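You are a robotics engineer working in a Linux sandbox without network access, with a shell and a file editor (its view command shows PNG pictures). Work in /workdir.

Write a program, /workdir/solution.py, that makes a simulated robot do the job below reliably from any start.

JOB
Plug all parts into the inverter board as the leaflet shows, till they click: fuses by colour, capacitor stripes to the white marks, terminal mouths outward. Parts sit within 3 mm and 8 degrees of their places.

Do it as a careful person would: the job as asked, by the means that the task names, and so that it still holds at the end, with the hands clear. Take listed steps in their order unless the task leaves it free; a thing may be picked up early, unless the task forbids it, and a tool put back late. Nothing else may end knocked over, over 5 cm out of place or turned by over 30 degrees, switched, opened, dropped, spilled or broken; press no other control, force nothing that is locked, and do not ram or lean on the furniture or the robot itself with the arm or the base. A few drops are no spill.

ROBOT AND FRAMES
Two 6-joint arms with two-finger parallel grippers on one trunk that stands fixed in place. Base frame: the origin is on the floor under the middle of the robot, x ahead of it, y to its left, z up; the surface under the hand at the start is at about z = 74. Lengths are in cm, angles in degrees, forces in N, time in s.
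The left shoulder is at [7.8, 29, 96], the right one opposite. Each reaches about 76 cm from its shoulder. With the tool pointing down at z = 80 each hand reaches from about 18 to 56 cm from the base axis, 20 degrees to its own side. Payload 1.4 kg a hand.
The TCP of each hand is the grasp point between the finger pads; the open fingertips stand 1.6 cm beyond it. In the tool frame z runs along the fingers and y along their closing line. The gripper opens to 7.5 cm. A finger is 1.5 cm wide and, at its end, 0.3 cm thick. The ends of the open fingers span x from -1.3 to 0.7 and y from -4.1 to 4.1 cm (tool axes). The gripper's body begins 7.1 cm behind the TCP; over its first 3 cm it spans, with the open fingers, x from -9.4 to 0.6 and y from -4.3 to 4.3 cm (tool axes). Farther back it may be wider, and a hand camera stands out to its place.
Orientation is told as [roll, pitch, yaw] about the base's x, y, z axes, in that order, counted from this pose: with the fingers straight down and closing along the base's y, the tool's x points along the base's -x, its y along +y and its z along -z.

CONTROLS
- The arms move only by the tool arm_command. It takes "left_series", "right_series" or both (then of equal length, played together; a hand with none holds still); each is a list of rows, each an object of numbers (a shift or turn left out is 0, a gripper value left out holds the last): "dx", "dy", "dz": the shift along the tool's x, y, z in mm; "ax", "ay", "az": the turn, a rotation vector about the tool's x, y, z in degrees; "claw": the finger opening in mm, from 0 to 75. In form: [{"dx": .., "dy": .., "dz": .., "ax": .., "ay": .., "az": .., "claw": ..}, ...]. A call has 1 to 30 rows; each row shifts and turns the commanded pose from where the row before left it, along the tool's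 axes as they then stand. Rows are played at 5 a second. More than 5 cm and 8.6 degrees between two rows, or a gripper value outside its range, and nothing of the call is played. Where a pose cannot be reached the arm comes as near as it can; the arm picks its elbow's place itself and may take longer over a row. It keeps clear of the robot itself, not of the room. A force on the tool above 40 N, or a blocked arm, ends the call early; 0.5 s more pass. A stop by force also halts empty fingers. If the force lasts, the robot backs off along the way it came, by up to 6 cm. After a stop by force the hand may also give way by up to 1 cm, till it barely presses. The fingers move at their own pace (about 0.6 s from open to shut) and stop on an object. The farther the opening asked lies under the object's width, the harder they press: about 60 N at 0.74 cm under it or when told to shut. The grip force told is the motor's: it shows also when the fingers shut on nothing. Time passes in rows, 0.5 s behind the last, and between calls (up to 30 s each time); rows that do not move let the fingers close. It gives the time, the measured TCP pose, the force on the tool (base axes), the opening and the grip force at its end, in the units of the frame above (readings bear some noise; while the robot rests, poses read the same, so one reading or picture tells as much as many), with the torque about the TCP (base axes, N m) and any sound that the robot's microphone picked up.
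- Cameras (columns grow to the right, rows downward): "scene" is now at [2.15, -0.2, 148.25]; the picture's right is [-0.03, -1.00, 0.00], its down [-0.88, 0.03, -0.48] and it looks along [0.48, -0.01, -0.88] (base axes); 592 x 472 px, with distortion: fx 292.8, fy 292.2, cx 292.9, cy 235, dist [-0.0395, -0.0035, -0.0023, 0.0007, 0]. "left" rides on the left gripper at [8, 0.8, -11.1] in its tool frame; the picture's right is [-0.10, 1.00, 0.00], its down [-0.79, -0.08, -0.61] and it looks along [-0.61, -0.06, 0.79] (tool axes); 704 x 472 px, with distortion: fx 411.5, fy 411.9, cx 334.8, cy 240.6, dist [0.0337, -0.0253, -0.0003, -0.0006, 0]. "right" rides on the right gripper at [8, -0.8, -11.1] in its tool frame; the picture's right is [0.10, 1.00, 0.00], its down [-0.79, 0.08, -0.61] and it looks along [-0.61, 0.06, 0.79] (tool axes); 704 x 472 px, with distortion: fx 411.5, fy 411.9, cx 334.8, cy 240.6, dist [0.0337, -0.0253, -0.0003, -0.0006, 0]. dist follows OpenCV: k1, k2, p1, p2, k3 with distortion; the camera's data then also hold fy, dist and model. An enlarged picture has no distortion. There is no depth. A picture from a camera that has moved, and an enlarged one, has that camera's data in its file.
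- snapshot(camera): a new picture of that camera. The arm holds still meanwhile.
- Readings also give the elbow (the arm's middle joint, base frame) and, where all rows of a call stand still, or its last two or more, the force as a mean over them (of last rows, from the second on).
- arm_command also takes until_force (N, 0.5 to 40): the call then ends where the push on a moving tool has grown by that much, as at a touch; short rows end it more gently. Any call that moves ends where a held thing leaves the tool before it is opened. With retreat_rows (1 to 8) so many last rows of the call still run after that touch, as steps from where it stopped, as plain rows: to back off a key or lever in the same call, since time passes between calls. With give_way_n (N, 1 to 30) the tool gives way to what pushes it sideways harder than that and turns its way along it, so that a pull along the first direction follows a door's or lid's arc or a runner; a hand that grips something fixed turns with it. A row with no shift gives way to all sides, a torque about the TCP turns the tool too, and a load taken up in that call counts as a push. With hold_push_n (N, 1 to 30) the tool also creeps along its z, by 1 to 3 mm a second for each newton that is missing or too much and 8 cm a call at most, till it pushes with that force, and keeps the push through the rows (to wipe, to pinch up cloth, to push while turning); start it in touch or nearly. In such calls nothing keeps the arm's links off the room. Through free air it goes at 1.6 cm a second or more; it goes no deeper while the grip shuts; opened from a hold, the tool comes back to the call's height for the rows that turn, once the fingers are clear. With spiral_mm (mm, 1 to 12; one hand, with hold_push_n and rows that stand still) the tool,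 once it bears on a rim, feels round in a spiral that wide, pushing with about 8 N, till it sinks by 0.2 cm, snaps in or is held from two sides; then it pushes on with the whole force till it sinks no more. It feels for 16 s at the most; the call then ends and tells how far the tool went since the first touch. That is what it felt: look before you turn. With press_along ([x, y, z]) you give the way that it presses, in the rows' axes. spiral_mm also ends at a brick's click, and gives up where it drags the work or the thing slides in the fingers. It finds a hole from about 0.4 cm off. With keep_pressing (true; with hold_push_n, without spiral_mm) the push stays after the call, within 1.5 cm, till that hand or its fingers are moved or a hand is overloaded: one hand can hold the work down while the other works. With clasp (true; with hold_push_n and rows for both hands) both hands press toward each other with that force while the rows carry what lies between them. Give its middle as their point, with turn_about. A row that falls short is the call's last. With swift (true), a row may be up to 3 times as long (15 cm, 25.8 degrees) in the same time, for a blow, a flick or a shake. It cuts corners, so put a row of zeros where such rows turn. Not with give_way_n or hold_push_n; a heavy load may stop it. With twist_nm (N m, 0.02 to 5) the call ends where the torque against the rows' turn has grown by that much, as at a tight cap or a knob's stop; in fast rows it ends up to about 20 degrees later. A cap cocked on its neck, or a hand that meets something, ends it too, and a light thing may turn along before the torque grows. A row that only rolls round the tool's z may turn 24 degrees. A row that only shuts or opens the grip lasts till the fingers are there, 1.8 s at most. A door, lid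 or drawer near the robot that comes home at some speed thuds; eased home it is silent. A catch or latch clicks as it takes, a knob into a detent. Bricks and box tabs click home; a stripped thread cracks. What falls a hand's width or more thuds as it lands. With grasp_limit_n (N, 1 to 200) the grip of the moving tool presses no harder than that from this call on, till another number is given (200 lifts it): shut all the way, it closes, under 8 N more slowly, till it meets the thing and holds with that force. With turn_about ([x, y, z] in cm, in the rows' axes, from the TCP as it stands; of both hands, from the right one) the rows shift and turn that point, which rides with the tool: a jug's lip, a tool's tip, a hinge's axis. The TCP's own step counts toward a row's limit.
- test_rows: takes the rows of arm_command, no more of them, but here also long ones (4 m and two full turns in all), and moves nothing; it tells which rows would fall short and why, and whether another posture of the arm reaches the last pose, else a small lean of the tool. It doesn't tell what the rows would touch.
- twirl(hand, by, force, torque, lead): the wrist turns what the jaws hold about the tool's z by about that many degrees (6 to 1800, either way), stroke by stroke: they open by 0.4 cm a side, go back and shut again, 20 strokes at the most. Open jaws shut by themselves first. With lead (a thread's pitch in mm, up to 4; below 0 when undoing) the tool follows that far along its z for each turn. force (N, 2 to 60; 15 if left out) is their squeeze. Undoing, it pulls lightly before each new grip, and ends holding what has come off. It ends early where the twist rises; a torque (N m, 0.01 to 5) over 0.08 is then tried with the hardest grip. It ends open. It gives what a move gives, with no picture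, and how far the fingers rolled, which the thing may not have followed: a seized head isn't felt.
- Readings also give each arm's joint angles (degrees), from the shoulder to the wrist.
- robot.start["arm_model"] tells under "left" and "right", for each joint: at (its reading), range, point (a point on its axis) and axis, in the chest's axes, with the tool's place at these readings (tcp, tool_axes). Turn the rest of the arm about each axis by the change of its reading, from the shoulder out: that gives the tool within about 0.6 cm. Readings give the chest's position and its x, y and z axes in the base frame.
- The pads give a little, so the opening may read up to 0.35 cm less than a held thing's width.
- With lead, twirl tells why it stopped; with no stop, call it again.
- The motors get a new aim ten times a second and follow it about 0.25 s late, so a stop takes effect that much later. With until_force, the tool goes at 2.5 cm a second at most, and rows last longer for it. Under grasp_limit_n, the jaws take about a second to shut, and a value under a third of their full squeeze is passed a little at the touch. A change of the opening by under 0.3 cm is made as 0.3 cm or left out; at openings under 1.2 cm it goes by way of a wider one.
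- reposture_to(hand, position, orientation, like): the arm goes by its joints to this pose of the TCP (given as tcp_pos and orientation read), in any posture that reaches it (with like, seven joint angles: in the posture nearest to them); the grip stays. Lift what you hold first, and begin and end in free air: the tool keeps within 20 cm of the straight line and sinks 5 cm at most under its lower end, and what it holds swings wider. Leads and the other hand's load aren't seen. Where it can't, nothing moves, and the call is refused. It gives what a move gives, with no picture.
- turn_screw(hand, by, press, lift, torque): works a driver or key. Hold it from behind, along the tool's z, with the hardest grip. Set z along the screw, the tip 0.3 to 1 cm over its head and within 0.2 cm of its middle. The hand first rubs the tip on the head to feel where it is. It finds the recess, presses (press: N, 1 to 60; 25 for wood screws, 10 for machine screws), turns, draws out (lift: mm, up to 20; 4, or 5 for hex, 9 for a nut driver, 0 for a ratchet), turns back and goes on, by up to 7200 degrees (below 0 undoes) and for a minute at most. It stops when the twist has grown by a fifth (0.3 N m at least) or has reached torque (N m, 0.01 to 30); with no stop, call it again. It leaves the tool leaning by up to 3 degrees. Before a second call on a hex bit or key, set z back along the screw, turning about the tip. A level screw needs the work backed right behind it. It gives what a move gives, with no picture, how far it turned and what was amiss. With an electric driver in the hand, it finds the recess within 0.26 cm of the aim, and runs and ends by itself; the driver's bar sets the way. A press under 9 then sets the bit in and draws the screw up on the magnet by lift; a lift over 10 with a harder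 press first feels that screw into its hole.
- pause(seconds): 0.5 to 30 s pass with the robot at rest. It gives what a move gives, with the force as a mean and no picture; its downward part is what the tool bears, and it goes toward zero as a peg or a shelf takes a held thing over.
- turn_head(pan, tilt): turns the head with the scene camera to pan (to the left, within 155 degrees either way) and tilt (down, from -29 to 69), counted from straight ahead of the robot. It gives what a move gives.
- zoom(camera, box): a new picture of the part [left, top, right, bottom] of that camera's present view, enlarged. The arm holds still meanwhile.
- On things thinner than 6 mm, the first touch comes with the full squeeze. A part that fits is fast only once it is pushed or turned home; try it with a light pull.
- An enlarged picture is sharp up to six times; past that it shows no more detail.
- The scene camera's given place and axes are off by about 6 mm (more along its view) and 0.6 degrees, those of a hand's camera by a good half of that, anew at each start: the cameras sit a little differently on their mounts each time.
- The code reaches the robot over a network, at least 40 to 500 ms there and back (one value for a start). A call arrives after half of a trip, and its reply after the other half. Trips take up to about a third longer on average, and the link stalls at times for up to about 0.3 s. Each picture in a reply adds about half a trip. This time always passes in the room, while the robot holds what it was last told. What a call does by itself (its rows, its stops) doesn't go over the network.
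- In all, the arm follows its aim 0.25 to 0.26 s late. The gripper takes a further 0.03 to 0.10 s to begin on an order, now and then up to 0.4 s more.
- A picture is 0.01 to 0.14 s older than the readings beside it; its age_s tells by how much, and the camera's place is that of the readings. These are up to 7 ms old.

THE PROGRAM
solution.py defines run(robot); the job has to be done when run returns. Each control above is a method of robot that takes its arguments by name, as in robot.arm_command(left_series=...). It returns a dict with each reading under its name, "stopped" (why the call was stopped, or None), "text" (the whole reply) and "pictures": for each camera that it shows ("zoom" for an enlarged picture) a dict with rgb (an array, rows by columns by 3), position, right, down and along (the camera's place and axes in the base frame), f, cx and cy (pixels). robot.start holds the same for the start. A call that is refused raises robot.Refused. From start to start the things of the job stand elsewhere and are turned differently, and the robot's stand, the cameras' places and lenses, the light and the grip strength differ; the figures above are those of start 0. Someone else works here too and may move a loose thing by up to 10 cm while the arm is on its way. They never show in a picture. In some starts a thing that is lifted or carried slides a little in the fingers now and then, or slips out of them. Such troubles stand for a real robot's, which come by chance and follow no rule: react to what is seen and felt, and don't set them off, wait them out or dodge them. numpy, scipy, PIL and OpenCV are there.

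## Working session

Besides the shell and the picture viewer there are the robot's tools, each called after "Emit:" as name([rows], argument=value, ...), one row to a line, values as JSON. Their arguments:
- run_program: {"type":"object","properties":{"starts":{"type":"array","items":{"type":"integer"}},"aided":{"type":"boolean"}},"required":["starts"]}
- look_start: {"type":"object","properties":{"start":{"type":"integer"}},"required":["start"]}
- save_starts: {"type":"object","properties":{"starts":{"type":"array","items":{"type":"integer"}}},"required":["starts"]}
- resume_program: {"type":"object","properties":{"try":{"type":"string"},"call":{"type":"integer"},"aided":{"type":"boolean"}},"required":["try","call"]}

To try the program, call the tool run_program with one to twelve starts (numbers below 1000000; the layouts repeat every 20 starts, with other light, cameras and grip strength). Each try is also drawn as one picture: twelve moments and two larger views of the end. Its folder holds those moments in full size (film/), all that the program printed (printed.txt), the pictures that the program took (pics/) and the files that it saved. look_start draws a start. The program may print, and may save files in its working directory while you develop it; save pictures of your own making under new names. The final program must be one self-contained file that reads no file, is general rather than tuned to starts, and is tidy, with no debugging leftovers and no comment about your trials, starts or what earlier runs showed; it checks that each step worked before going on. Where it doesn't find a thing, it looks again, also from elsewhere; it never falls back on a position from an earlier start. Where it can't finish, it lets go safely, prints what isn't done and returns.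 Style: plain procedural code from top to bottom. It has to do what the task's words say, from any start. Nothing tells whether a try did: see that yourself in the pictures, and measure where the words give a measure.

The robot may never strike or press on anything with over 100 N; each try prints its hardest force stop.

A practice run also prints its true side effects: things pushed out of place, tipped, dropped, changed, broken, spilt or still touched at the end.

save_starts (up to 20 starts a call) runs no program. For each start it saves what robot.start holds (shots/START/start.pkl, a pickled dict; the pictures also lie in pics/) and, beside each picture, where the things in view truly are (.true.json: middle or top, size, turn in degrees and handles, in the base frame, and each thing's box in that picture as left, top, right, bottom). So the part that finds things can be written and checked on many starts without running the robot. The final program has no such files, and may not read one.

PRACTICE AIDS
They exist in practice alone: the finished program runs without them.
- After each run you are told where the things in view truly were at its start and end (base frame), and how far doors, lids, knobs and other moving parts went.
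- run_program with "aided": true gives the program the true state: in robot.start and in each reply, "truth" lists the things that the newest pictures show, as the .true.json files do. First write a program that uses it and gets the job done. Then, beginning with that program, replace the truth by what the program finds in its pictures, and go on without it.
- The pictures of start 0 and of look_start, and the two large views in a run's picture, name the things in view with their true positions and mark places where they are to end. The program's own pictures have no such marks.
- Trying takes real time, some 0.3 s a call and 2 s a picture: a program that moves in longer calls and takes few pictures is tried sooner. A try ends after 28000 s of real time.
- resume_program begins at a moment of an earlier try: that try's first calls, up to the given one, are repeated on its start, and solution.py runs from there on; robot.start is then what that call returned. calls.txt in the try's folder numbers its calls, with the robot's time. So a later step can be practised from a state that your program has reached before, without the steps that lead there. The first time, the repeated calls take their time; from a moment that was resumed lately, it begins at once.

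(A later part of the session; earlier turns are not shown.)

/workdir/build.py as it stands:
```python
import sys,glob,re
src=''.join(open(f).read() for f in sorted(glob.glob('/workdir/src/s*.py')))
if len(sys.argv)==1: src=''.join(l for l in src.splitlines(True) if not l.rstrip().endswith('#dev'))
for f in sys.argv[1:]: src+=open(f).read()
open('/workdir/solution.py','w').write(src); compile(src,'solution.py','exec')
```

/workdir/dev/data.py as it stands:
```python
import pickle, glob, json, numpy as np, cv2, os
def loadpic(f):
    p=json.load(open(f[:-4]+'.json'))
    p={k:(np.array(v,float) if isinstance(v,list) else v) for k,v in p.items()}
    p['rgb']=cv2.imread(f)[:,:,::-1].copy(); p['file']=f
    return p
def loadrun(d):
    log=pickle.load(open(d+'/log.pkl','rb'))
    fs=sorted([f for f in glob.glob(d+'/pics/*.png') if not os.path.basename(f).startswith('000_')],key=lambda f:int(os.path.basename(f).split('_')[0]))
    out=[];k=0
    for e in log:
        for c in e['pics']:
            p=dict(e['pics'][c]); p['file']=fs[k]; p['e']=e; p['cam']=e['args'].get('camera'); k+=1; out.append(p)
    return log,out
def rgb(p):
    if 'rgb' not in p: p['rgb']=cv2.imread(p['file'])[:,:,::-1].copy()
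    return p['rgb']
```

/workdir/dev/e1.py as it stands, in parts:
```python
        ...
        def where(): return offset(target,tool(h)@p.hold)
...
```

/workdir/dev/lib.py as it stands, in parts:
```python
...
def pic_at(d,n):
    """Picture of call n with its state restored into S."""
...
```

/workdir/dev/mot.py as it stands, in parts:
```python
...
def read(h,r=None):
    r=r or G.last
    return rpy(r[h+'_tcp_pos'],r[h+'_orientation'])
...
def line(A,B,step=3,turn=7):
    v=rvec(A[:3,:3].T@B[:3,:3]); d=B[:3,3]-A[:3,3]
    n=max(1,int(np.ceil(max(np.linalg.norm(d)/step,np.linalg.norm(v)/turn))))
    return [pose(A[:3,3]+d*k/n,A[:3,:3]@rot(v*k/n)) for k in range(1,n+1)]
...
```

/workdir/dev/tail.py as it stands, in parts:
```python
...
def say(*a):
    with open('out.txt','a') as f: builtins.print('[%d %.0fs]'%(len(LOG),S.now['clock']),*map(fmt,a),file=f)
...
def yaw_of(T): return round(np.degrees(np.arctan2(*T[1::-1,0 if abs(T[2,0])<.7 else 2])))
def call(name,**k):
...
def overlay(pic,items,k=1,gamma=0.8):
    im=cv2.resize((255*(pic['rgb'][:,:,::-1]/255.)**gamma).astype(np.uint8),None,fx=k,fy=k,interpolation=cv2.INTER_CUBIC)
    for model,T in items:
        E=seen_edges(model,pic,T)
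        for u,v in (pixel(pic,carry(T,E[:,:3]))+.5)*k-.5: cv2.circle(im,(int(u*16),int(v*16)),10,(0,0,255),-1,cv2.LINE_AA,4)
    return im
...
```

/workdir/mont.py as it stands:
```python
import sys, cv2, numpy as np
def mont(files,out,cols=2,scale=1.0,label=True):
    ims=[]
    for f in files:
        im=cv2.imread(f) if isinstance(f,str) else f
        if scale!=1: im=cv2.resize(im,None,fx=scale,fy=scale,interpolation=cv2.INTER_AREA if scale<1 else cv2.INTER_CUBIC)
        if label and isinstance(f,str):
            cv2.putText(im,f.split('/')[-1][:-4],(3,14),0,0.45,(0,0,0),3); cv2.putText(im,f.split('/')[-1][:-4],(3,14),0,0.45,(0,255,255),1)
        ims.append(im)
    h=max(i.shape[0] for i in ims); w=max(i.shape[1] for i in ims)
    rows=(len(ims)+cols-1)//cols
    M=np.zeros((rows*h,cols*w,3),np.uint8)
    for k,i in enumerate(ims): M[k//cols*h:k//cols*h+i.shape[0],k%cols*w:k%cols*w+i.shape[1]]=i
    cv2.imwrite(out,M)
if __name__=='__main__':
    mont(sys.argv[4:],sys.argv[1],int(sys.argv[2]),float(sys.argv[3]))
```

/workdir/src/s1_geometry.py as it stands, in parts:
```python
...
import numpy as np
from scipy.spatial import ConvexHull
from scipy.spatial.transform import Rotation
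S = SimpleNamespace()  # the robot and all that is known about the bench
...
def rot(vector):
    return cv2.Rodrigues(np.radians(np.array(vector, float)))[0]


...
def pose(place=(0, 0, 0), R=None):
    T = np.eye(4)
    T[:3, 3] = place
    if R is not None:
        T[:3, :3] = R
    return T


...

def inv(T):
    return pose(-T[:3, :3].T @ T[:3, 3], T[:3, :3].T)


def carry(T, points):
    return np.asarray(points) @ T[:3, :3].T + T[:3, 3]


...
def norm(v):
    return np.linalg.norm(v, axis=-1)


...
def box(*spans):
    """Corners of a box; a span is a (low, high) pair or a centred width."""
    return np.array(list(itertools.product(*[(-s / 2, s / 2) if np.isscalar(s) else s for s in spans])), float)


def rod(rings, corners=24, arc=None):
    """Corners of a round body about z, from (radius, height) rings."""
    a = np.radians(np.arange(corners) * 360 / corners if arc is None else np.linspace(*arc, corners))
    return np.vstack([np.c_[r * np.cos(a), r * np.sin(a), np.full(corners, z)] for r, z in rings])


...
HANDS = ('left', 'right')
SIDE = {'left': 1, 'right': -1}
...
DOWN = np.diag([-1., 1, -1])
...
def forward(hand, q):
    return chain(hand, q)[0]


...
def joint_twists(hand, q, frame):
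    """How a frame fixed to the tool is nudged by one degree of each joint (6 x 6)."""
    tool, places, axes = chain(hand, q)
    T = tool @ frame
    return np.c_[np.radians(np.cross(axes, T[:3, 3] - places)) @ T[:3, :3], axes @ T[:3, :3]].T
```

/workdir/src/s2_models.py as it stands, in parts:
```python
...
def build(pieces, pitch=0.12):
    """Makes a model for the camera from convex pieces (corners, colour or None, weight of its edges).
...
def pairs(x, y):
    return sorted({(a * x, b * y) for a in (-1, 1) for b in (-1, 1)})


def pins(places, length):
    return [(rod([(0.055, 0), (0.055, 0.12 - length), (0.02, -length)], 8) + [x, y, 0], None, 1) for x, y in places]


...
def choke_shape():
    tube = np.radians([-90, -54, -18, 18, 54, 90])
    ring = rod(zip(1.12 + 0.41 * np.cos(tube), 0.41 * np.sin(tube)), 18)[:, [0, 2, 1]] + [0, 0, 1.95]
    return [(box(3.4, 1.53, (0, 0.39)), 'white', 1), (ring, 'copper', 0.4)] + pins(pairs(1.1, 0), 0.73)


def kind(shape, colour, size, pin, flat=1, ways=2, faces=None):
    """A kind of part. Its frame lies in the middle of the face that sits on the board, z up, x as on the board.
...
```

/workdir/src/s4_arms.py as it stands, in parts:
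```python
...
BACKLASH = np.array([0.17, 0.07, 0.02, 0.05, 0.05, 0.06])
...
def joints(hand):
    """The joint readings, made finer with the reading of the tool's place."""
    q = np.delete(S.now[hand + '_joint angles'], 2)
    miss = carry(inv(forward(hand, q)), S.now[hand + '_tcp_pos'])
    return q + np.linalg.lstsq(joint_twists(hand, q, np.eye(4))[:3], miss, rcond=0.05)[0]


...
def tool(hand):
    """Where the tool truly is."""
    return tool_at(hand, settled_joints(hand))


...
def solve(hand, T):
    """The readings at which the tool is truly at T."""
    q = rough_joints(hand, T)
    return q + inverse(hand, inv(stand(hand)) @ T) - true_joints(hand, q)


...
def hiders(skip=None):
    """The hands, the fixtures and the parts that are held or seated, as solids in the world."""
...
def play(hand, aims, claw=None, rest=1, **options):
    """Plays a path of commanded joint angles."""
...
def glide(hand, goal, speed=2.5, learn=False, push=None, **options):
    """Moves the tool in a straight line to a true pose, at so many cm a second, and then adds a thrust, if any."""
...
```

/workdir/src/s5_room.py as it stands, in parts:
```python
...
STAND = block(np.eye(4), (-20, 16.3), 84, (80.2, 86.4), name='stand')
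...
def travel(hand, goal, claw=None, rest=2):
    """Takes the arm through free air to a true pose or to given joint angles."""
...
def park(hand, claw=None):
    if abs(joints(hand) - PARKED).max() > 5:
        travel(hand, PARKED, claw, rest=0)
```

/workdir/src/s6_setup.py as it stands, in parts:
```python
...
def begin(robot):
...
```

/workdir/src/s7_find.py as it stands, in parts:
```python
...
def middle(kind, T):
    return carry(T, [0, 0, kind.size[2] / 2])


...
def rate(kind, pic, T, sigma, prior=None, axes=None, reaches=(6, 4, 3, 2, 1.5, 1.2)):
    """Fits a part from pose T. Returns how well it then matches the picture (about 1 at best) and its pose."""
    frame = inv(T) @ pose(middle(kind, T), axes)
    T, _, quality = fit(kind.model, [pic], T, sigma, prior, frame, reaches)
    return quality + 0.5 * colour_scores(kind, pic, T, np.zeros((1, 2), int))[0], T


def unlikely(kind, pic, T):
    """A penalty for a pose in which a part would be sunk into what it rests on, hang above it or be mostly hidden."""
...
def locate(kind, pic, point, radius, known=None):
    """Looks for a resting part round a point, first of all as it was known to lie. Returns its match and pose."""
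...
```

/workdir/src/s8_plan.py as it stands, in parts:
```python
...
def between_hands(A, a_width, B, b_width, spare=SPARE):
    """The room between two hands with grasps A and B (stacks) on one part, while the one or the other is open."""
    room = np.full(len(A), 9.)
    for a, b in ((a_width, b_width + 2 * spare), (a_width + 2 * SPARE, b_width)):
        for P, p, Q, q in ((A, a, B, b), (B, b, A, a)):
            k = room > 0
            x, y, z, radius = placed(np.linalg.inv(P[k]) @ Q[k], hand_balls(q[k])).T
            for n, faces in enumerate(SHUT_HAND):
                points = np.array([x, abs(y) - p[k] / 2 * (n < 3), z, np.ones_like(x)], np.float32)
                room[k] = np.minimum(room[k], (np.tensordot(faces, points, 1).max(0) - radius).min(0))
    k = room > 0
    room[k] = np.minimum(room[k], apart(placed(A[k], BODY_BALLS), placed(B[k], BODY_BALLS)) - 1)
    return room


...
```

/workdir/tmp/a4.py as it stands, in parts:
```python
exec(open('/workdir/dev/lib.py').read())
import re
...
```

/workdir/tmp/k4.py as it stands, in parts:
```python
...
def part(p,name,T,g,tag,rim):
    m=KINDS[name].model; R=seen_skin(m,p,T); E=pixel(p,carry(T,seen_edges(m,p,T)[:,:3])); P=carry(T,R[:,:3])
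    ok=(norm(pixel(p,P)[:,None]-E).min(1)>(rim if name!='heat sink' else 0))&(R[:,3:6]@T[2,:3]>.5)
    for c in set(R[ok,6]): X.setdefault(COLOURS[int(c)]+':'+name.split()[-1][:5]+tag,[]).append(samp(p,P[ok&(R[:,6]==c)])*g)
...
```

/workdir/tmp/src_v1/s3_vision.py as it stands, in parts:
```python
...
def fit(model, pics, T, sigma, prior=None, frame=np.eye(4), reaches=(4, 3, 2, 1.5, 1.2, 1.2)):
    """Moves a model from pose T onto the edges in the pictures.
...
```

```bash
cd /workdir; cat > tmp/e2.py <<'EOF'
import sys; sys.path.insert(0,'/workdir/dev'); from ed import *
sub('s1',"""def inv(T):
    return pose(-T[:3, :3].T @ T[:3, 3], T[:3, :3].T)


""","")
sub('s1',"""from scipy.spatial import ConvexHull""","""from numpy.linalg import inv
from scipy.optimize import nnls
from scipy.spatial import ConvexHull""")
EOF
python3 tmp/e2.py; sed -i 's/np\.linalg\.inv(/inv(/g' src/*.py; grep -n "[^_.a-z]inv(" src/*.py | wc -l
cat > dev/x2.py <<'EOF'
def run(robot):
    begin(robot); rng=np.random.default_rng(int(abs(S.now['left_tcp_pos'][0])*100)); D=[]
    for h in HANDS: park(h)
    for h in HANDS:
        for (x,y,ln) in ((33,5,0),(42,0,0),(50,-3,15),(52,-6,30)):
            y*=SIDE[h]; az=np.degrees(np.arctan2(y-30*SIDE[h],x-6))
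            T=pose([x,y,84.5],rot([0,0,az])@rot([0,-ln,0])@rot([0,0,180*0+rng.uniform(-20,20)])@DOWN)
            try: travel(h,T,claw=2.,rest=3)
            except Trouble as e: say(e); continue
            s=np.array([rng.choice([-1,1]),-1,rng.choice([-1,1]),rng.choice([-1,1]),rng.choice([-1,1]),rng.choice([-1,1])])
            rec=[]
            for sg,n in ((1,14),(-1,18)):
                play(h,[S.aim[h]+sg*s*np.array([.5,2,1.5,.8,.8,.7])*f for f in (.33,.66,1)],rest=2); rec.append((S.aim[h].copy(),joints(h)))
                for k in range(n//2+2):
                    play(h,[S.aim[h]+sg*s*0.18],rest=0); rec.append((S.aim[h].copy(),joints(h)))
                call('pause',seconds=1); rec.append((S.aim[h].copy(),joints(h)))
            D.append((h,rec))
        park(h)
    pickle.dump(D,open('d.pkl','wb'))
EOF
python3 build.py dev/tail.py dev/x2.py
```

```text
44
```

Emit:
run_program(starts=[14,8])

```text
start 14: the program ran to its end; ended at 209 s after 156 calls; force stops 0; side effects: none; picture: runs/018_start14/film.png
truly, at the start (base frame, cm): smoothing capacitor middle [63.7, 31.8, 75.2], turned -9.0 degrees; smoothing capacitor middle [46.7, 13.6, 75.2], turned 88.0 degrees; smoothing capacitor middle [45.9, 18.3, 77.0], turned -88.0 degrees; heat sink middle [62.4, -11.3, 75.2], turned 18.0 degrees; drive transformer middle [49.1, -25.8, 76.5], turned -90.0 degrees; ring choke middle [30.2, -1.6, 74.8], turned 128.0 degrees; changeover relay middle [31.4, -12.9, 75.0], turned 67.0 degrees; changeover relay middle [43.7, -39.1, 75.0], turned 6.0 degrees; blade fuse middle [31.3, 24.5, 75.9], turned -88.0 degrees; blade fuse middle [45.7, 25.1, 75.9], turned -88.0 degrees; blade fuse middle [30.7, 11.2, 74.4], turned -28.0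 degrees; driver module middle [61.7, -2.2, 74.6], turned -102.0 degrees; terminal plug middle [49.1, -32.6, 75.9], turned -90.0 degrees; terminal plug middle [32.3, -18.8, 74.8], turned -89.0 degrees; multimeter middle [33.5, 51.5, 75.1], turned -90.0 degrees; tray middle [39.5, 39.0, 75.1], turned -90.0 degrees
truly, at the end (base frame, cm): smoothing capacitor middle [63.7, 31.8, 75.2], turned -9.0 degrees; smoothing capacitor middle [46.7, 13.6, 75.2], turned 88.0 degrees; smoothing capacitor middle [45.9, 18.3, 77.0], turned -88.0 degrees; heat sink middle [62.4, -11.3, 75.2], turned 18.0 degrees; drive transformer middle [49.1, -25.8, 76.5], turned -90.0 degrees; ring choke middle [30.2, -1.6, 74.8], turned 128.0 degrees; changeover relay middle [31.4, -12.9, 75.0], turned 67.0 degrees; changeover relay middle [43.7, -39.1, 75.0], turned 6.0 degrees; blade fuse middle [31.3, 24.5, 75.9], turned -88.0 degrees; blade fuse middle [45.7, 25.1, 75.9], turned -88.0 degrees; blade fuse middle [30.7, 11.2, 74.4], turned -28.0 degrees; driver module middle [61.7, -2.2, 74.6], turned -102.0 degrees; terminal plug middle [49.1, -32.6, 75.9], turned -90.0 degrees; terminal plug middle [32.3, -18.8, 74.8], turned -89.0 degrees; multimeter middle [33.5, 51.5, 75.1], turned -90.0 degrees; tray middle [39.5, 39.0, 75.1], turned -90.0 degrees

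start 8: the program ran to its end; ended at 202 s after 156 calls; force stops 0; side effects: none; picture: runs/018_start8/film.png
truly, at the start (base frame, cm): smoothing capacitor middle [54.9, 26.6, 75.2], turned -38.0 degrees; smoothing capacitor middle [31.9, 16.8, 77.0], turned -90.0 degrees; smoothing capacitor middle [41.7, 12.6, 75.2], turned 88.0 degrees; heat sink middle [60.0, -32.5, 75.2], turned -149.0 degrees; drive transformer middle [54.9, -15.6, 75.5], turned -103.0 degrees; ring choke middle [20.6, 0.3, 74.8], turned 11.0 degrees; changeover relay middle [54.4, -21.7, 75.0], turned 112.0 degrees; changeover relay middle [52.5, -4.3, 75.0], turned 161.0 degrees; blade fuse middle [26.9, 30.1, 74.4], turned 83.0 degrees; blade fuse middle [39.1, 23.6, 75.9], turned -90.0 degrees; blade fuse middle [24.7, 16.8, 75.9], turned -90.0 degrees; driver module middle [22.4, -15.6, 74.6], turned 6.0 degrees; terminal plug middle [36.9, -33.4, 75.9], turned -99.0 degrees; terminal plug middle [22.6, -31.2, 75.9], turned -99.0 degrees; parts holder middle [33.8, -29.5, 74.7], turned -99.0 degrees; parts holder middle [35.5, 20.2, 74.7], turned -90.0 degrees
truly, at the end (base frame, cm): smoothing capacitor middle [54.9, 26.6, 75.2], turned -38.0 degrees; smoothing capacitor middle [31.9, 16.8, 77.0], turned -90.0 degrees; smoothing capacitor middle [41.7, 12.6, 75.2], turned 88.0 degrees; heat sink middle [60.0, -32.5, 75.2], turned -149.0 degrees; drive transformer middle [54.9, -15.6, 75.5], turned -103.0 degrees; ring choke middle [20.6, 0.3, 74.8], turned 11.0 degrees; changeover relay middle [54.4, -21.7, 75.0], turned 112.0 degrees; changeover relay middle [52.5, -4.3, 75.0], turned 161.0 degrees; blade fuse middle [26.9, 30.1, 74.4], turned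 83.0 degrees; blade fuse middle [39.1, 23.6, 75.9], turned -90.0 degrees; blade fuse middle [24.7, 16.8, 75.9], turned -90.0 degrees; driver module middle [22.4, -15.6, 74.6], turned 6.0 degrees; terminal plug middle [36.9, -33.4, 75.9], turned -99.0 degrees; terminal plug middle [22.6, -31.2, 75.9], turned -99.0 degrees; multimeter middle [23.5, 51.5, 75.1], turned -90.0 degrees; fuse tin middle [34.0, 50.5, 75.0], turned -90.0 degrees
```

```bash
cd /workdir; cat runs/018_start14/out.txt | head; cat > tmp/a5.py <<'EOF'
import pickle,numpy as np,cv2
im=np.full((4*260,6*270,3),255,np.uint8)
cols=[(0,0,255),(0,150,0),(255,0,0),(0,160,220)]
r=0
for s in (14,8):
    D=pickle.load(open('runs/018_start%d/d.pkl'%s,'rb'))
    for hand in ('left','right'):
        for c,(h,rec) in enumerate([d for d in D if d[0]==hand]):
            A=np.array([a for a,q in rec]); Q=np.array([q for a,q in rec])
            for j in range(6):
                x=np.arange(len(A))*10+10+270*j; y=130+260*r-(A-Q)[:,j]*42
                cv2.polylines(im,[np.int32(np.c_[x,y])],False,cols[c],1,cv2.LINE_AA)
                for k in (-2,-1,0,1,2): cv2.line(im,(270*j+5,130+260*r+42*k),(270*j+260,130+260*r+42*k),(200,200,200),1)
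            if r==0: print(Q[0].round())
        r+=1
cv2.imwrite('tmp/m.png',im)
EOF
python3 tmp/a5.py
```

```text
[54 71s] the left arm does not reach that far
[130 172s] the right arm does not reach that far
[44. 36. 86. 56. 90. -8.]
[38. 65. 33. 79. 90. 15.]
[ 39.  58.  49.  42.  91. -18.]
```

View /workdir/tmp/m.png

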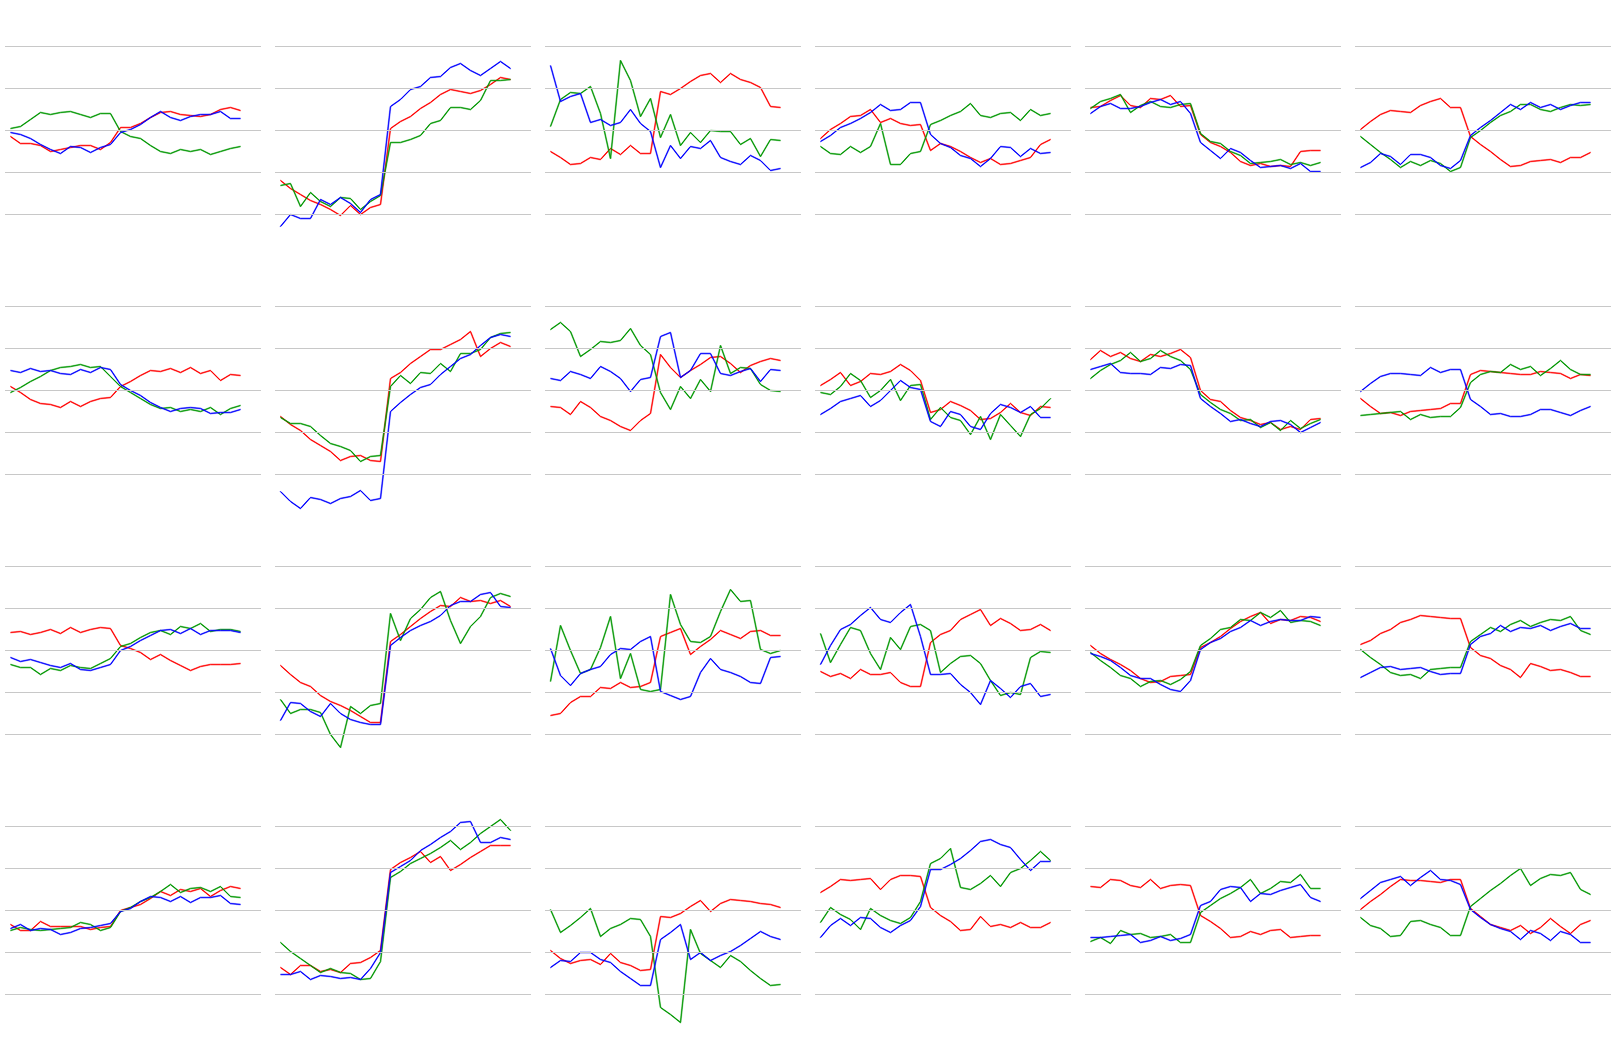

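```bash
cd /workdir; cat > tmp/a6.py <<'EOF'
exec(open('/workdir/dev/lib.py').read())
D=pickle.load(open('runs/018_start14/d.pkl','rb'))
for h,rec in (D[1],D[2]):
    A=np.array([a for a,q in rec]); Q=np.array([q for a,q in rec])
    f=lambda v:' '.join('%5.2f'%x for x in v)
    for k in range(1,len(A)):
        print('dA',f((A[k]-A[k-1])[1:4]),'| dQ',f(Q[k]-Q[k-1]),'| dX',f(forward(h,Q[k])[:3,3]-forward(h,Q[k-1])[:3,3]))
    print()
EOF
python3 tmp/a6.py | sed 's/ 0\./  ./g; s/-0\./ -./g'
```

```text
dA  -.18  -.18  -.18 | dQ   .12  -.23  -.82  -.01   .03  -.01 | dX   .21  -.29   .50
dA  -.18  -.18  -.18 | dQ   .01   .36  -.36  -.16   .10   .00 | dX   .12  -.07  -.16
dA  -.18  -.18  -.18 | dQ   .02  -.51  -.14  -.39   .09   .00 | dX   .24  -.18   .45
dA  -.18  -.18  -.18 | dQ   .22   .04  -.35  -.02   .59   .00 | dX   .09  -.09   .10
dA  -.18  -.18  -.18 | dQ   .15  -.07   .46  -.33   .02  -.31 | dX  -.08  -.06  -.14
dA  -.18  -.18  -.18 | dQ   .16  -.38   .89  -.74   .08  -.09 | dX  -.03  -.11  -.07
dA  -.18  -.18  -.18 | dQ   .25  -.15 -2.52   .82   .32  -.30 | dX   .38  -.44  1.17
dA  -.18  -.18  -.18 | dQ   .25   .07   .30  -.18   .18  -.10 | dX  -.13  -.09  -.19
dA  -.18  -.18  -.18 | dQ   .08  -.38   .68  -.45   .11   .00 | dX  -.02  -.03   .02
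dA   .00   .00   .00 | dQ   .01  -.14  -.44  -.06  -.00  -.10 | dX   .15  -.13   .30
dA  2.00  1.50   .80 | dQ  -.09   .75  2.44   .15  -.10   .00 | dX  -.79   .72 -1.61
dA   .18   .18   .18 | dQ  -.06   .17  -.37   .09   .02  -.00 | dX   .09   .00   .01
dA   .18   .18   .18 | dQ  -.13   .12   .90   .06  -.13   .00 | dX  -.25   .30  -.45
dA   .18   .18   .18 | dQ  -.01   .08  -.12   .09   .00  -.00 | dX  -.00   .01  -.01
dA   .18   .18   .18 | dQ  -.04  -.12   .43  -.02  -.09   .10 | dX  -.10   .08  -.07
dA   .18   .18   .18 | dQ  -.12   .11  -.11   .47   .01  -.00 | dX  -.07   .19  -.02
dA   .18   .18   .18 | dQ  -.29  -.11   .21   .22  -.20   .20 | dX  -.01   .22   .02
dA   .18   .18   .18 | dQ  -.13   .17   .18   .09  -.19   .30 | dX  -.08   .11  -.20
dA   .18   .18   .18 | dQ  -.22   .22   .48   .16  -.23   .21 | dX  -.16   .26  -.34
dA   .18   .18   .18 | dQ  -.06  -.02   .03   .36  -.08   .09 | dX  -.11   .11   .03
dA   .18   .18   .18 | dQ  -.25  -.29   .62  -.07  -.22   .10 | dX  -.03   .20   .00
dA   .18   .18   .18 | dQ  -.26   .16  -.23   .31  -.11   .21 | dX   .05   .17  -.02
dA   .00   .00   .00 | dQ  -.05  -.00   .03  -.05  -.08  -.01 | dX   .02   .01  -.01

dA  -.18   .18   .18 | dQ  -.14  -.48  1.02   .02   .01  -.30 | dX  -.17   .35  -.13
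dA  -.18   .18   .18 | dQ  -.08  -.09   .07   .01   .10  -.40 | dX   .08   .12   .05
dA  -.18   .18   .18 | dQ  -.04  -.16   .10   .08   .31  -.10 | dX   .05   .14   .10
dA  -.18   .18   .18 | dQ  -.05  -.65   .87   .04   .18   .00 | dX  -.15   .26   .12
dA  -.18   .18   .18 | dQ  -.07  -.05   .11   .04   .12  -.40 | dX   .05   .14  -.01
dA  -.18   .18   .18 | dQ  -.35  -.35   .33   .01   .08  -.20 | dX   .17   .36   .15
dA  -.18   .18   .18 | dQ  -.16  -.04   .10   .32   .12  -.10 | dX  -.01   .26  -.06
dA  -.18   .18   .18 | dQ  -.08   .03  -.12   .16   .29  -.00 | dX   .08   .14   .03
dA  -.18   .18   .18 | dQ  -.29  -.48   .52   .01   .10  -.10 | dX   .08   .35   .17
dA   .00   .00   .00 | dQ  -.07  -.12   .19   .00   .29  -.20 | dX   .05   .17   .02
dA  2.00 -1.50  -.80 | dQ   .20  -.10  -.66  -.06  -.10   .10 | dX   .11  -.39   .48
dA   .18  -.18  -.18 | dQ   .11   .02  -.70   .04   .00   .00 | dX   .15  -.26   .39
dA   .18  -.18  -.18 | dQ   .06  -.06   .13  -.09   .01  -.00 | dX  -.04  -.04   .00
dA   .18  -.18  -.18 | dQ   .02   .12  -.46   .03  -.41  -.00 | dX   .05  -.21   .14
dA   .18  -.18  -.18 | dQ   .04  -.04  -.13  -.11  -.08  -.00 | dX   .04  -.12   .13
dA   .18  -.18  -.18 | dQ   .31   .17  -.37  -.00  -.01   .30 | dX  -.11  -.35   .05
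dA   .18  -.18  -.18 | dQ   .26  -.03   .21  -.37  -.01   .01 | dX  -.11  -.25  -.04
dA   .18  -.18  -.18 | dQ   .08   .07  -.09  -.47  -.19   .30 | dX   .06  -.26   .05
dA   .18  -.18  -.18 | dQ   .13   .36  -.11  -.14  -.21   .10 | dX  -.09  -.19  -.28
dA   .18  -.18  -.18 | dQ   .18   .28  -.39   .02  -.09   .30 | dX  -.06  -.25  -.05
dA   .18  -.18  -.18 | dQ   .10   .03  -.05  -.37  -.30   .10 | dX  -.00  -.26   .05
dA   .18  -.18  -.18 | dQ   .34  -.00   .04  -.06   .02   .10 | dX  -.21  -.28  -.01
dA   .00   .00   .00 | dQ   .01   .19  -.03  -.03  -.00  -.00 | dX  -.01  -.01  -.16
```

```bash
cd /workdir; cat > dev/x2.py <<'EOF'
def steer(hand, tip, point, rec):
    for n in range(8):
        q, T = joints(hand), tool(hand) @ pose(tip)
        J = T[:3, :3] @ joint_twists(hand, q, pose(tip))[:3]
        step = np.zeros(6)
        step[[1, 3, 4]] = np.linalg.solve(J[:, [1, 3, 4]], point - T[:3, 3])
        miss = J[:2, 3:5] @ step[3:5]
        rec.append((miss, S.aim[hand]-q, step.copy()))
        resting = q + (S.lag[hand][0] - S.lag[hand][1]) / 2
        if norm(miss) < 0.06 or n == 7:
            break
        way = np.sign(step) * (abs(step) > 0.09) * [0, 0, 0, 1, 1, 0]
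        aim = np.where(way == 0, resting, q + step + way * (np.where(way > 0, *S.lag[hand]) + BACKLASH * (1 - way * S.way[hand])))
        play(hand, [(S.aim[hand] + aim) / 2, aim], rest=1)
    aim = resting.copy(); aim[1] = q[1] + step[1] + max(S.trail2, S.lag[hand][0, 1]) + 0.2
    play(hand, [resting + (aim - resting) * s for s in (0.5, 0.75, 1)], rest=1)
    q, T = joints(hand), tool(hand) @ pose(tip)
    J = T[:3, :3] @ joint_twists(hand, q, pose(tip))[:3]
    e = T[:3, 3] - point
    return e - J[:, 1] * e[2] / J[2, 1], e[2]

def run(robot):
    begin(robot); rng=np.random.default_rng(int(abs(S.now['left_tcp_pos'][0])*100)); D=[]
    for h in HANDS: park(h)
    for h in HANDS:
        for (x,y,ln) in ((33,5,0),(41,4,0),(50,-3,30),(48,-2,15)):
            y*=SIDE[h]; az=np.degrees(np.arctan2(y-30*SIDE[h],x-6))
            T=pose([x,y,83],rot([0,0,az])@rot([0,-ln,0])@rot([0,0,rng.uniform(-20,20)])@DOWN)
            try: travel(h,pose([0,0,2.2])@T,claw=2.,rest=3)
            except Trouble as e: say(e); continue
            tip=np.array([0,0,3.]); 
            for k in range(5):
                G=pose(np.r_[rng.normal(size=2)*.1,0])@T; point=carry(G,tip); rec=[]
                glide(h,pose([0,0,.6])@G,learn=True); S.trail2=S.trail[h][1]
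                e,z=steer(h,tip,point,rec)
                say(h,'q3 %.0f'%joints(h)[2],'miss',np.array([norm(r[0]) for r in rec]),'final',e[:2],'z',z)
                D.append((h,joints(h),rec,e,z))
                glide(h,pose([0,0,2.2])@G,speed=5)
        q=joints(h); play(h,[q],rest=1); L=[]
        for k in range(5): call('pause',seconds=.5); L.append(joints(h)[2])
        for k in range(5): play(h,[],rest=2); L.append(joints(h)[2])
        for k in range(8): play(h,[S.aim[h]+[.01*(-1)**k,0,0,0,0,0]],rest=1); L.append(joints(h)[2])
        say('hold',np.diff(L))
        park(h)
    pickle.dump(D,open('d.pkl','wb'))
EOF
python3 build.py dev/tail.py dev/x2.py
```

```text
(no output)
```

Emit:
run_program(starts=[14])

```text
start 14: the program ran to its end; ended at 500 s after 305 calls; force stops 0; side effects: none; picture: runs/019_start14/film.png
truly, at the start (base frame, cm): smoothing capacitor middle [63.7, 31.8, 75.2], turned -9.0 degrees; smoothing capacitor middle [46.7, 13.6, 75.2], turned 88.0 degrees; smoothing capacitor middle [45.9, 18.3, 77.0], turned -88.0 degrees; heat sink middle [62.4, -11.3, 75.2], turned 18.0 degrees; drive transformer middle [49.1, -25.8, 76.5], turned -90.0 degrees; ring choke middle [30.2, -1.6, 74.8], turned 128.0 degrees; changeover relay middle [31.4, -12.9, 75.0], turned 67.0 degrees; changeover relay middle [43.7, -39.1, 75.0], turned 6.0 degrees; blade fuse middle [31.3, 24.5, 75.9], turned -88.0 degrees; blade fuse middle [45.7, 25.1, 75.9], turned -88.0 degrees; blade fuse middle [30.7, 11.2, 74.4], turned -28.0 degrees; driver module middle [61.7, -2.2, 74.6], turned -102.0 degrees; terminal plug middle [49.1, -32.6, 75.9], turned -90.0 degrees; terminal plug middle [32.3, -18.8, 74.8], turned -89.0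 degrees; multimeter middle [33.5, 51.5, 75.1], turned -90.0 degrees; tray middle [39.5, 39.0, 75.1], turned -90.0 degrees
truly, at the end (base frame, cm): smoothing capacitor middle [63.7, 31.8, 75.2], turned -9.0 degrees; smoothing capacitor middle [46.7, 13.6, 75.2], turned 88.0 degrees; smoothing capacitor middle [45.9, 18.3, 77.0], turned -88.0 degrees; heat sink middle [62.4, -11.3, 75.2], turned 18.0 degrees; drive transformer middle [49.1, -25.8, 76.5], turned -90.0 degrees; ring choke middle [30.2, -1.6, 74.8], turned 128.0 degrees; changeover relay middle [31.4, -12.9, 75.0], turned 67.0 degrees; changeover relay middle [43.7, -39.1, 75.0], turned 6.0 degrees; blade fuse middle [31.3, 24.5, 75.9], turned -88.0 degrees; blade fuse middle [45.7, 25.1, 75.9], turned -88.0 degrees; blade fuse middle [30.7, 11.2, 74.4], turned -28.0 degrees; driver module middle [61.7, -2.2, 74.6], turned -102.0 degrees; terminal plug middle [49.1, -32.6, 75.9], turned -90.0 degrees; terminal plug middle [32.3, -18.8, 74.8], turned -89.0 degrees; multimeter middle [33.5, 51.5, 75.1], turned -90.0 degrees; tray middle [39.5, 39.0, 75.1], turned -90.0 degrees
```

```bash
cd /workdir; cut -d']' -f2- runs/019_start14/out.txt
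```

```text
 left q3 89 miss [0.11 .12 .08 .04] final [-.05 -.01] z -0.07
 left q3 89 miss [0.17 .11 .02] final [-.08 .15] z -0.03
 left q3 89 miss [0.20 .03] final [-.08 -.04] z -0.06
 left q3 90 miss [0.33 .12 .13 .03] final [-.05 .03] z -0.14
 left q3 90 miss [0.38 .12 .05] final [-.05 .14] z -0.50
 left q3 60 miss [0.20 .04] final [-.06 -.02] z 0.16
 left q3 61 miss [0.18 .21 .19 .17 .10 .10 .21 .07] final [0.02 -.06] z 0.00
 left q3 60 miss [0.22 .04] final [-.07 -.05] z 0.10
 left q3 61 miss [0.16 .13 .11 .05] final [0.09 .03] z 0.01
 left q3 60 miss [0.25 .06 .02] final [-.05 -.01] z -0.07
 left q3 70 miss [0.33 .28 .08 .04] final [-.05 -.03] z 0.03
 left q3 69 miss [0.31 .26 .07 .07 .07 .07 .08 .17] final [-.10 .10] z -0.11
 left q3 69 miss [0.33 .12 .09 .07 .10 .03] final [-.06 -.01] z -0.73
 left q3 69 miss [0.24 .22 .10 .06 .06 .02] final [0.01 .03] z -0.50
 left q3 69 miss [0.24 .02] final [-.02 -.02] z -0.20
 left q3 41 miss [0.20 .12 .13 .11 .11 .10 .02] final [0.06 .02] z -0.13
 left q3 37 miss [0.17 .11 .09 .06 .13 .29 .24 .31] final [0.45 -.25] z -0.64
 left q3 35 miss [0.08 .07 .12 .07 .37 .34 .26 .29] final [0.27 -.27] z -0.16
 left q3 39 miss [0.35 .13 .42 .18 .11 .10 .21 .11] final [0.10 -.09] z -0.47
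 left q3 44 miss [0.13 .04] final [-.11 -.07] z -0.32
 hold [0.05 -.01 .01 .06 .01 .00 .01 .01 .06 -.01 .15 .00 .06 .08 -.00 -.01 .13]
 right q3 90 miss [0.23 .08 .04] final [-.07 -.04] z -0.01
 right q3 90 miss [0.29 .25 .03] final [-.06 -.07] z -0.12
 right q3 89 miss [0.24 .20 .04] final [0.01 .00] z -0.10
 right q3 89 miss [0.24 .08 .10 .04] final [-.01 -.05] z -0.26
 right q3 90 miss [0.30 .05] final [-.07 .01] z -0.11
 right q3 60 miss [0.22 .06 .02] final [-.01 -.04] z -0.26
 right q3 60 miss [0.27 .06 .08 .02] final [0.03 -.06] z -0.29
 right q3 61 miss [0.16 .05] final [-.05 -.07] z -0.05
 right q3 59 miss [0.24 .10 .13 .10 .08 .11 .13 .18] final [0.19 -.01] z -0.24
 right q3 59 miss [0.12 .02] final [-.05 -.01] z -0.12
 right q3 68 miss [0.20 .16 .14 .07 .06 .05] final [-.00 -.12] z -0.19
 right q3 67 miss [0.22 .16 .04] final [-.05 .03] z -0.02
 right q3 69 miss [0.36 .20 .10 .09 .08 .13 .04] final [-.04 -.04] z -0.33
 right q3 68 miss [0.37 .13 .05] final [-.01 .03] z -0.29
 right q3 68 miss [0.34 .16 .18 .05] final [0.03 .01] z -0.40
 right q3 39 miss [0.24 .06 .03] final [-.08 .04] z -0.50
 right q3 41 miss [0.30 .12 .07 .15 .07 .08 .09 .07] final [-.05 .06] z -0.28
 right q3 41 miss [0.23 .11 .08 .06 .06 .04] final [-.00 .05] z -0.19
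 right q3 42 miss [0.27 .22 .05] final [0.05 .03] z 0.03
 right q3 41 miss [0.32 .06] final [-.02 .03] z 0.18
 hold [0.00 .00 .01 .00 .00 .00 .00 .00 .06 -.01 .11 .00 .01 .01 .00 .00 -.19]
```

```bash
cd /workdir; export OMP_NUM_THREADS=1; cat > tmp/a7.py <<'EOF'
exec(open('/workdir/dev/lib.py').read())
V=[]
for d,ns in (('runs/017_start3',(70,75,77,87,89)),('runs/017_start6',(72,77,79,90,92)),('runs/017_start8',(67,))):
    for n in ns:
        p=pic_at(d,n); part=S.parts[0]; p['hiders']=hiders(part)
        T=tool(part.hand)@part.hold if part.hand else part.pose
        V.append((p,T,dict(S.balance)))
def shape(R,a,b,zc,n=18):
    tube = np.radians([-90, -54, -18, 18, 54, 90])
    ring = rod(zip(R-a + a * np.cos(tube), b * np.sin(tube)), n)[:, [0, 2, 1]] + [0, 0, zc]
    return [(box(3.4, 1.53, (0, 0.39)), 'white', 1), (ring, 'copper', 0.4)] + pins(pairs(1.1, 0), 0.73)
def ev(*a):
    k=kind(shape(*a),'copper',(3.4,1.56,3.5),.73); out=[]
    for p,T,b in V:
        S.balance=b; s,T2=rate(k,p,T,[.2,.2,.2,2,2,2]); out.append((s,fit(k.model,[p],T2,[.01]*6,reaches=(1.2,))[2]))
    return np.array(out)
for a in ((1.53,.41,.41,1.95),(1.53,.55,.55,1.95),(1.55,.6,.62,1.95),(1.55,.6,.68,1.95),(1.6,.6,.62,1.95),(1.6,.5,.62,1.95),(1.6,.6,.68,1.95),(1.6,.6,.62,2.0),(1.55,.6,.62,1.9),(1.65,.6,.68,1.95)):
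    o=ev(*a); print(a,o[:,0],'%.3f %.3f'%tuple(o.mean(0)))
EOF
python3 tmp/a7.py
```

```text
(1.53, 0.41, 0.41, 1.95) [0.84 0.73 0.56 0.46 0.3  0.8  0.64 0.57 0.5  0.29 0.93] 0.601 0.449
(1.53, 0.55, 0.55, 1.95) [0.83 0.74 0.58 0.53 0.39 0.76 0.63 0.54 0.55 0.36 0.88] 0.617 0.449
(1.55, 0.6, 0.62, 1.95) [0.82 0.72 0.57 0.49 0.41 0.78 0.63 0.58 0.54 0.35 0.88] 0.615 0.450
(1.55, 0.6, 0.68, 1.95) [0.82 0.76 0.56 0.54 0.46 0.79 0.63 0.57 0.61 0.41 0.94] 0.644 0.454
(1.6, 0.6, 0.62, 1.95) [0.84 0.74 0.61 0.52 0.43 0.8  0.63 0.6  0.55 0.39 0.94] 0.641 0.462
(1.6, 0.5, 0.62, 1.95) [0.83 0.75 0.59 0.5  0.43 0.86 0.66 0.61 0.56 0.41 0.92] 0.647 0.464
(1.6, 0.6, 0.68, 1.95) [0.84 0.72 0.57 0.51 0.45 0.81 0.65 0.59 0.57 0.44 0.94] 0.645 0.466
(1.6, 0.6, 0.62, 2.0) [0.82 0.68 0.53 0.5  0.44 0.83 0.65 0.57 0.59 0.4  0.96] 0.634 0.451
(1.55, 0.6, 0.62, 1.9) [0.83 0.74 0.57 0.46 0.47 0.77 0.63 0.56 0.58 0.4  0.93] 0.632 0.459
(1.65, 0.6, 0.68, 1.95) [0.85 0.72 0.57 0.55 0.46 0.79 0.62 0.58 0.6  0.42 0.87] 0.640 0.453
```

```bash
cd /workdir; export OMP_NUM_THREADS=1; cat > tmp/e3.py <<'EOF'
import sys; sys.path.insert(0,'/workdir/dev'); from ed import *
sub('s2',"zip(1.12 + 0.41 * np.cos(tube), 0.41 * np.sin(tube))","zip(1.05 + 0.55 * np.cos(tube), 0.66 * np.sin(tube))")
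sub('s2',"(ring, 'copper', 0.4)","(ring, 'copper', 0.35)")
EOF
python3 tmp/e3.py; grep -n "found choke\|gone" runs/017_start8/out.txt; cat > tmp/a8.py <<'EOF'
exec(open('/workdir/dev/lib.py').read())
d='runs/017_start8'; ims=[]
for n in (67,75,86,96,106):
    p=pic_at(d,n); part=S.parts[0]; k=part.kind; pt=middle(k,part.pose)
    s,T=locate(k,p,pt,2,part.pose); 
    stand=build([(carry(STAND[0],box(*(2*STAND[1]))),None,1)],.5)
    print(n,pt,s,None if T is None else (middle(k,T),T[2,:3],unlikely(k,p,T)), 'cam',p['pose'][:3,3],'tool',tool('left')[:3,3])
    p['hiders']=[]
    cv2.imwrite('tmp/x%d.png'%n,overlay(p,[(stand,np.eye(4))]+([(k.model,T)] if T is not None else []),1))
EOF
python3 tmp/a8.py; rm -f tmp/m.png; python3 mont.py tmp/m.png 2 1 tmp/x67.png tmp/x75.png tmp/x86.png tmp/x96.png
```

```text
13:[63 99s]   found choke 0.90 [21 1.19 75] up [0.00 1.00 .04] yaw 12
27:[83 170s]   found choke 0.75 [20 6.68 76] up [1.00 .01 -.05] yaw -78
158:[219 498s]   gone choke
161:[222 498s]   found choke 0.62 [20 2.56 76] up [1.00 .00 .03] yaw -73
67 [21.06  1.19 74.76] 1.0581690272327016 (array([21.01,  1.22, 74.76]), array([-0.  ,  1.  , -0.02]), np.float64(0.0)) cam [19.52  1.92 92.17] tool [22.68  1.84 78.85]
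75 [21.01  1.22 74.75] 0 None cam [16.22  2.11 91.94] tool [21.91  1.65 79.5 ]
86 [20.32  6.68 75.7 ] 0.855922016464483 (array([20.32,  6.68, 74.76]), array([ 0.01,  1.  , -0.02]), np.float64(0.0)) cam [15.27  7.09 93.04] tool [20.89  7.6  80.57]
96 [20.61  6.71 75.69] 0.5542437489757975 (array([20.23,  5.37, 75.69]), array([1.  , 0.03, 0.04]), np.float64(0.0)) cam [14.05  7.6  93.25] tool [20.99  7.   81.47]
106 [20.24  5.37 75.68] 0.8322281328715216 (array([20.33,  5.17, 75.68]), array([ 1.  ,  0.06, -0.  ]), np.float64(0.0)) cam [15.23  5.55 92.93] tool [21.    5.8  80.52]
```

View /workdir/tmp/m.png

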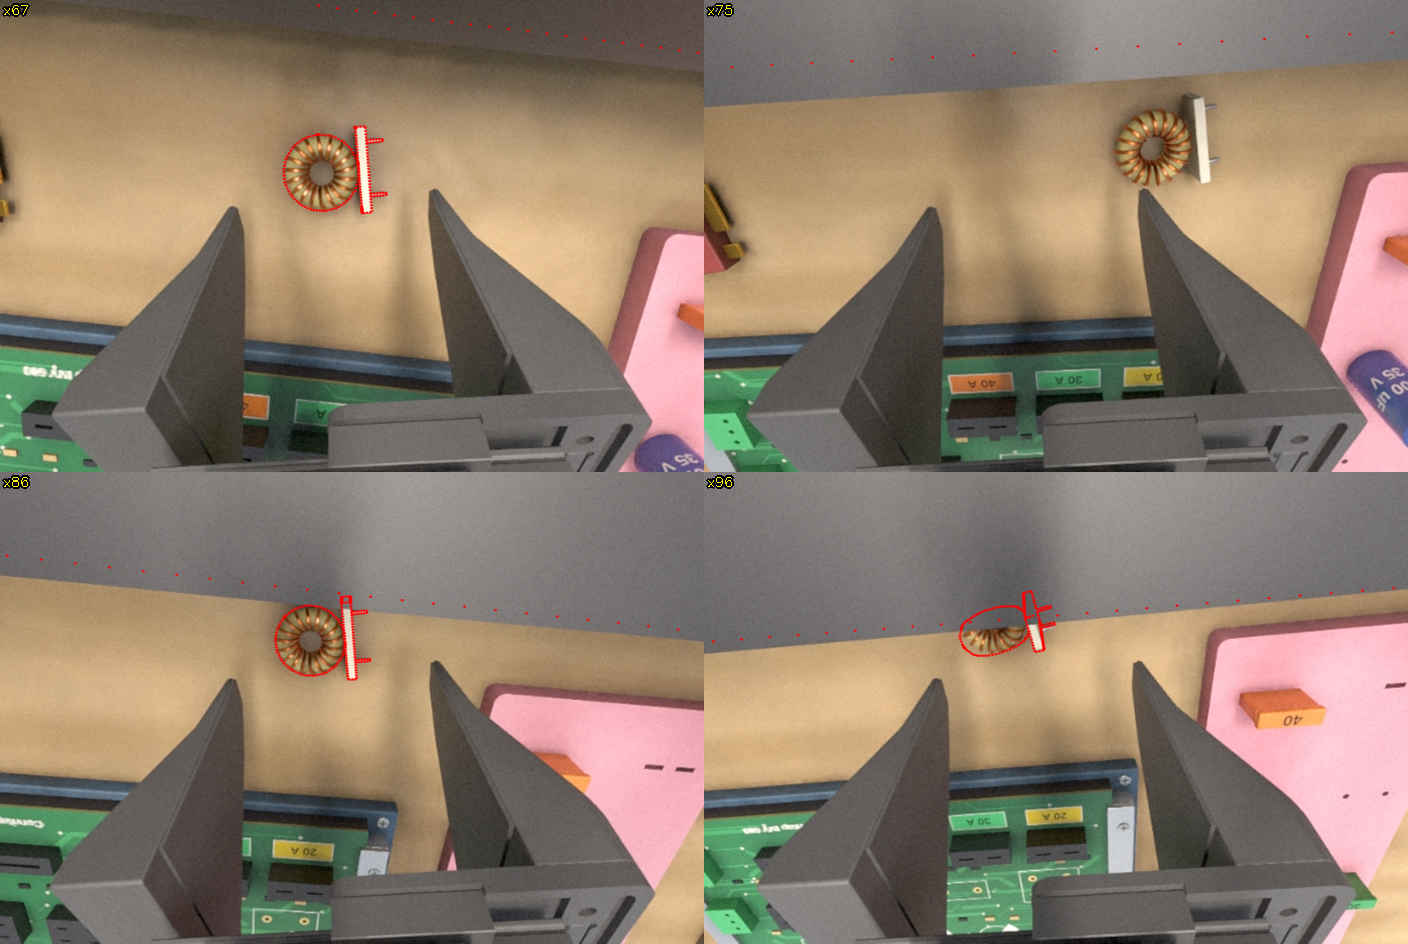

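```bash
cd /workdir; export OMP_NUM_THREADS=1; cat > tmp/a9.py <<'EOF'
exec(open('/workdir/dev/lib.py').read())
for d in sorted(glob.glob('runs/01[567]_*')):
    c=sorted(glob.glob(d+'/c[0-9]*.pkl'))
    if not c: continue
    D=pickle.load(open(c[0],'rb')); S.correction=D['correction']; B=D['board'][:3,3]
    err=np.array([(B[0]-37.5+2.5)%5-2.5,(B[1]+4.5+2.5)%5-2.5])
    p=np.array([16.3,0,86.4])
    print(d[5:],'board err',err,'yaw %.1f'%yaw_of(D['board']),[carry(stand(h),p+[0,15*SIDE[h],0])-p-[0,15*SIDE[h],0] for h in HANDS])
EOF
python3 tmp/a9.py
```

```text
Traceback (most recent call last):
  File "/workdir/tmp/a9.py", line 8, in <module>
    print(d[5:],'board err',err,'yaw %.1f'%yaw_of(D['board']),[carry(stand(h),p+[0,15*SIDE[h],0])-p-[0,15*SIDE[h],0] for h in HANDS])
                                           ^^^^^^
NameError: name 'yaw_of' is not defined
```

```bash
cd /workdir; export OMP_NUM_THREADS=1; sed -i "s/'yaw %.1f'%yaw_of(D\['board'\])/'yaw %.1f'%np.degrees(np.arctan2(D['board'][1,0],D['board'][0,0]))/" tmp/a9.py; python3 tmp/a9.py
```

```text
016_start13 board err [-0.16  0.04] yaw -89.6 [array([-0.12, -0.17, -0.22]), array([ 1.06, -0.34, -0.27])]
016_start6 board err [-0.94 -0.7 ] yaw -89.8 [array([-0.5 , -1.01,  0.21]), array([ 0.08, -0.47, -0.07])]
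016_start7 board err [-0.53  0.81] yaw -89.9 [array([-0.43,  0.74, -0.32]), array([-2.2 ,  0.51,  0.13])]
016_start9 board err [-0.28  0.54] yaw -90.5 [array([-1.82,  1.37,  0.03]), array([-0.68,  0.55,  0.22])]
017_start14 board err [0.97 0.59] yaw -90.0 [array([ 2.53,  0.61, -0.63]), array([-0.22,  0.85, -0.04])]
017_start3 board err [0.81 0.43] yaw -90.2 [array([ 0.41,  0.45, -0.09]), array([ 1.1 ,  0.94, -0.1 ])]
017_start6 board err [-0.94 -0.69] yaw -89.8 [array([-0.45, -1.16, -0.38]), array([ 0.05, -0.48, -0.1 ])]
017_start8 board err [0.44 1.49] yaw -89.2 [array([-0.39,  1.55,  0.05]), array([ 0.8 ,  1.11, -0.07])]
```

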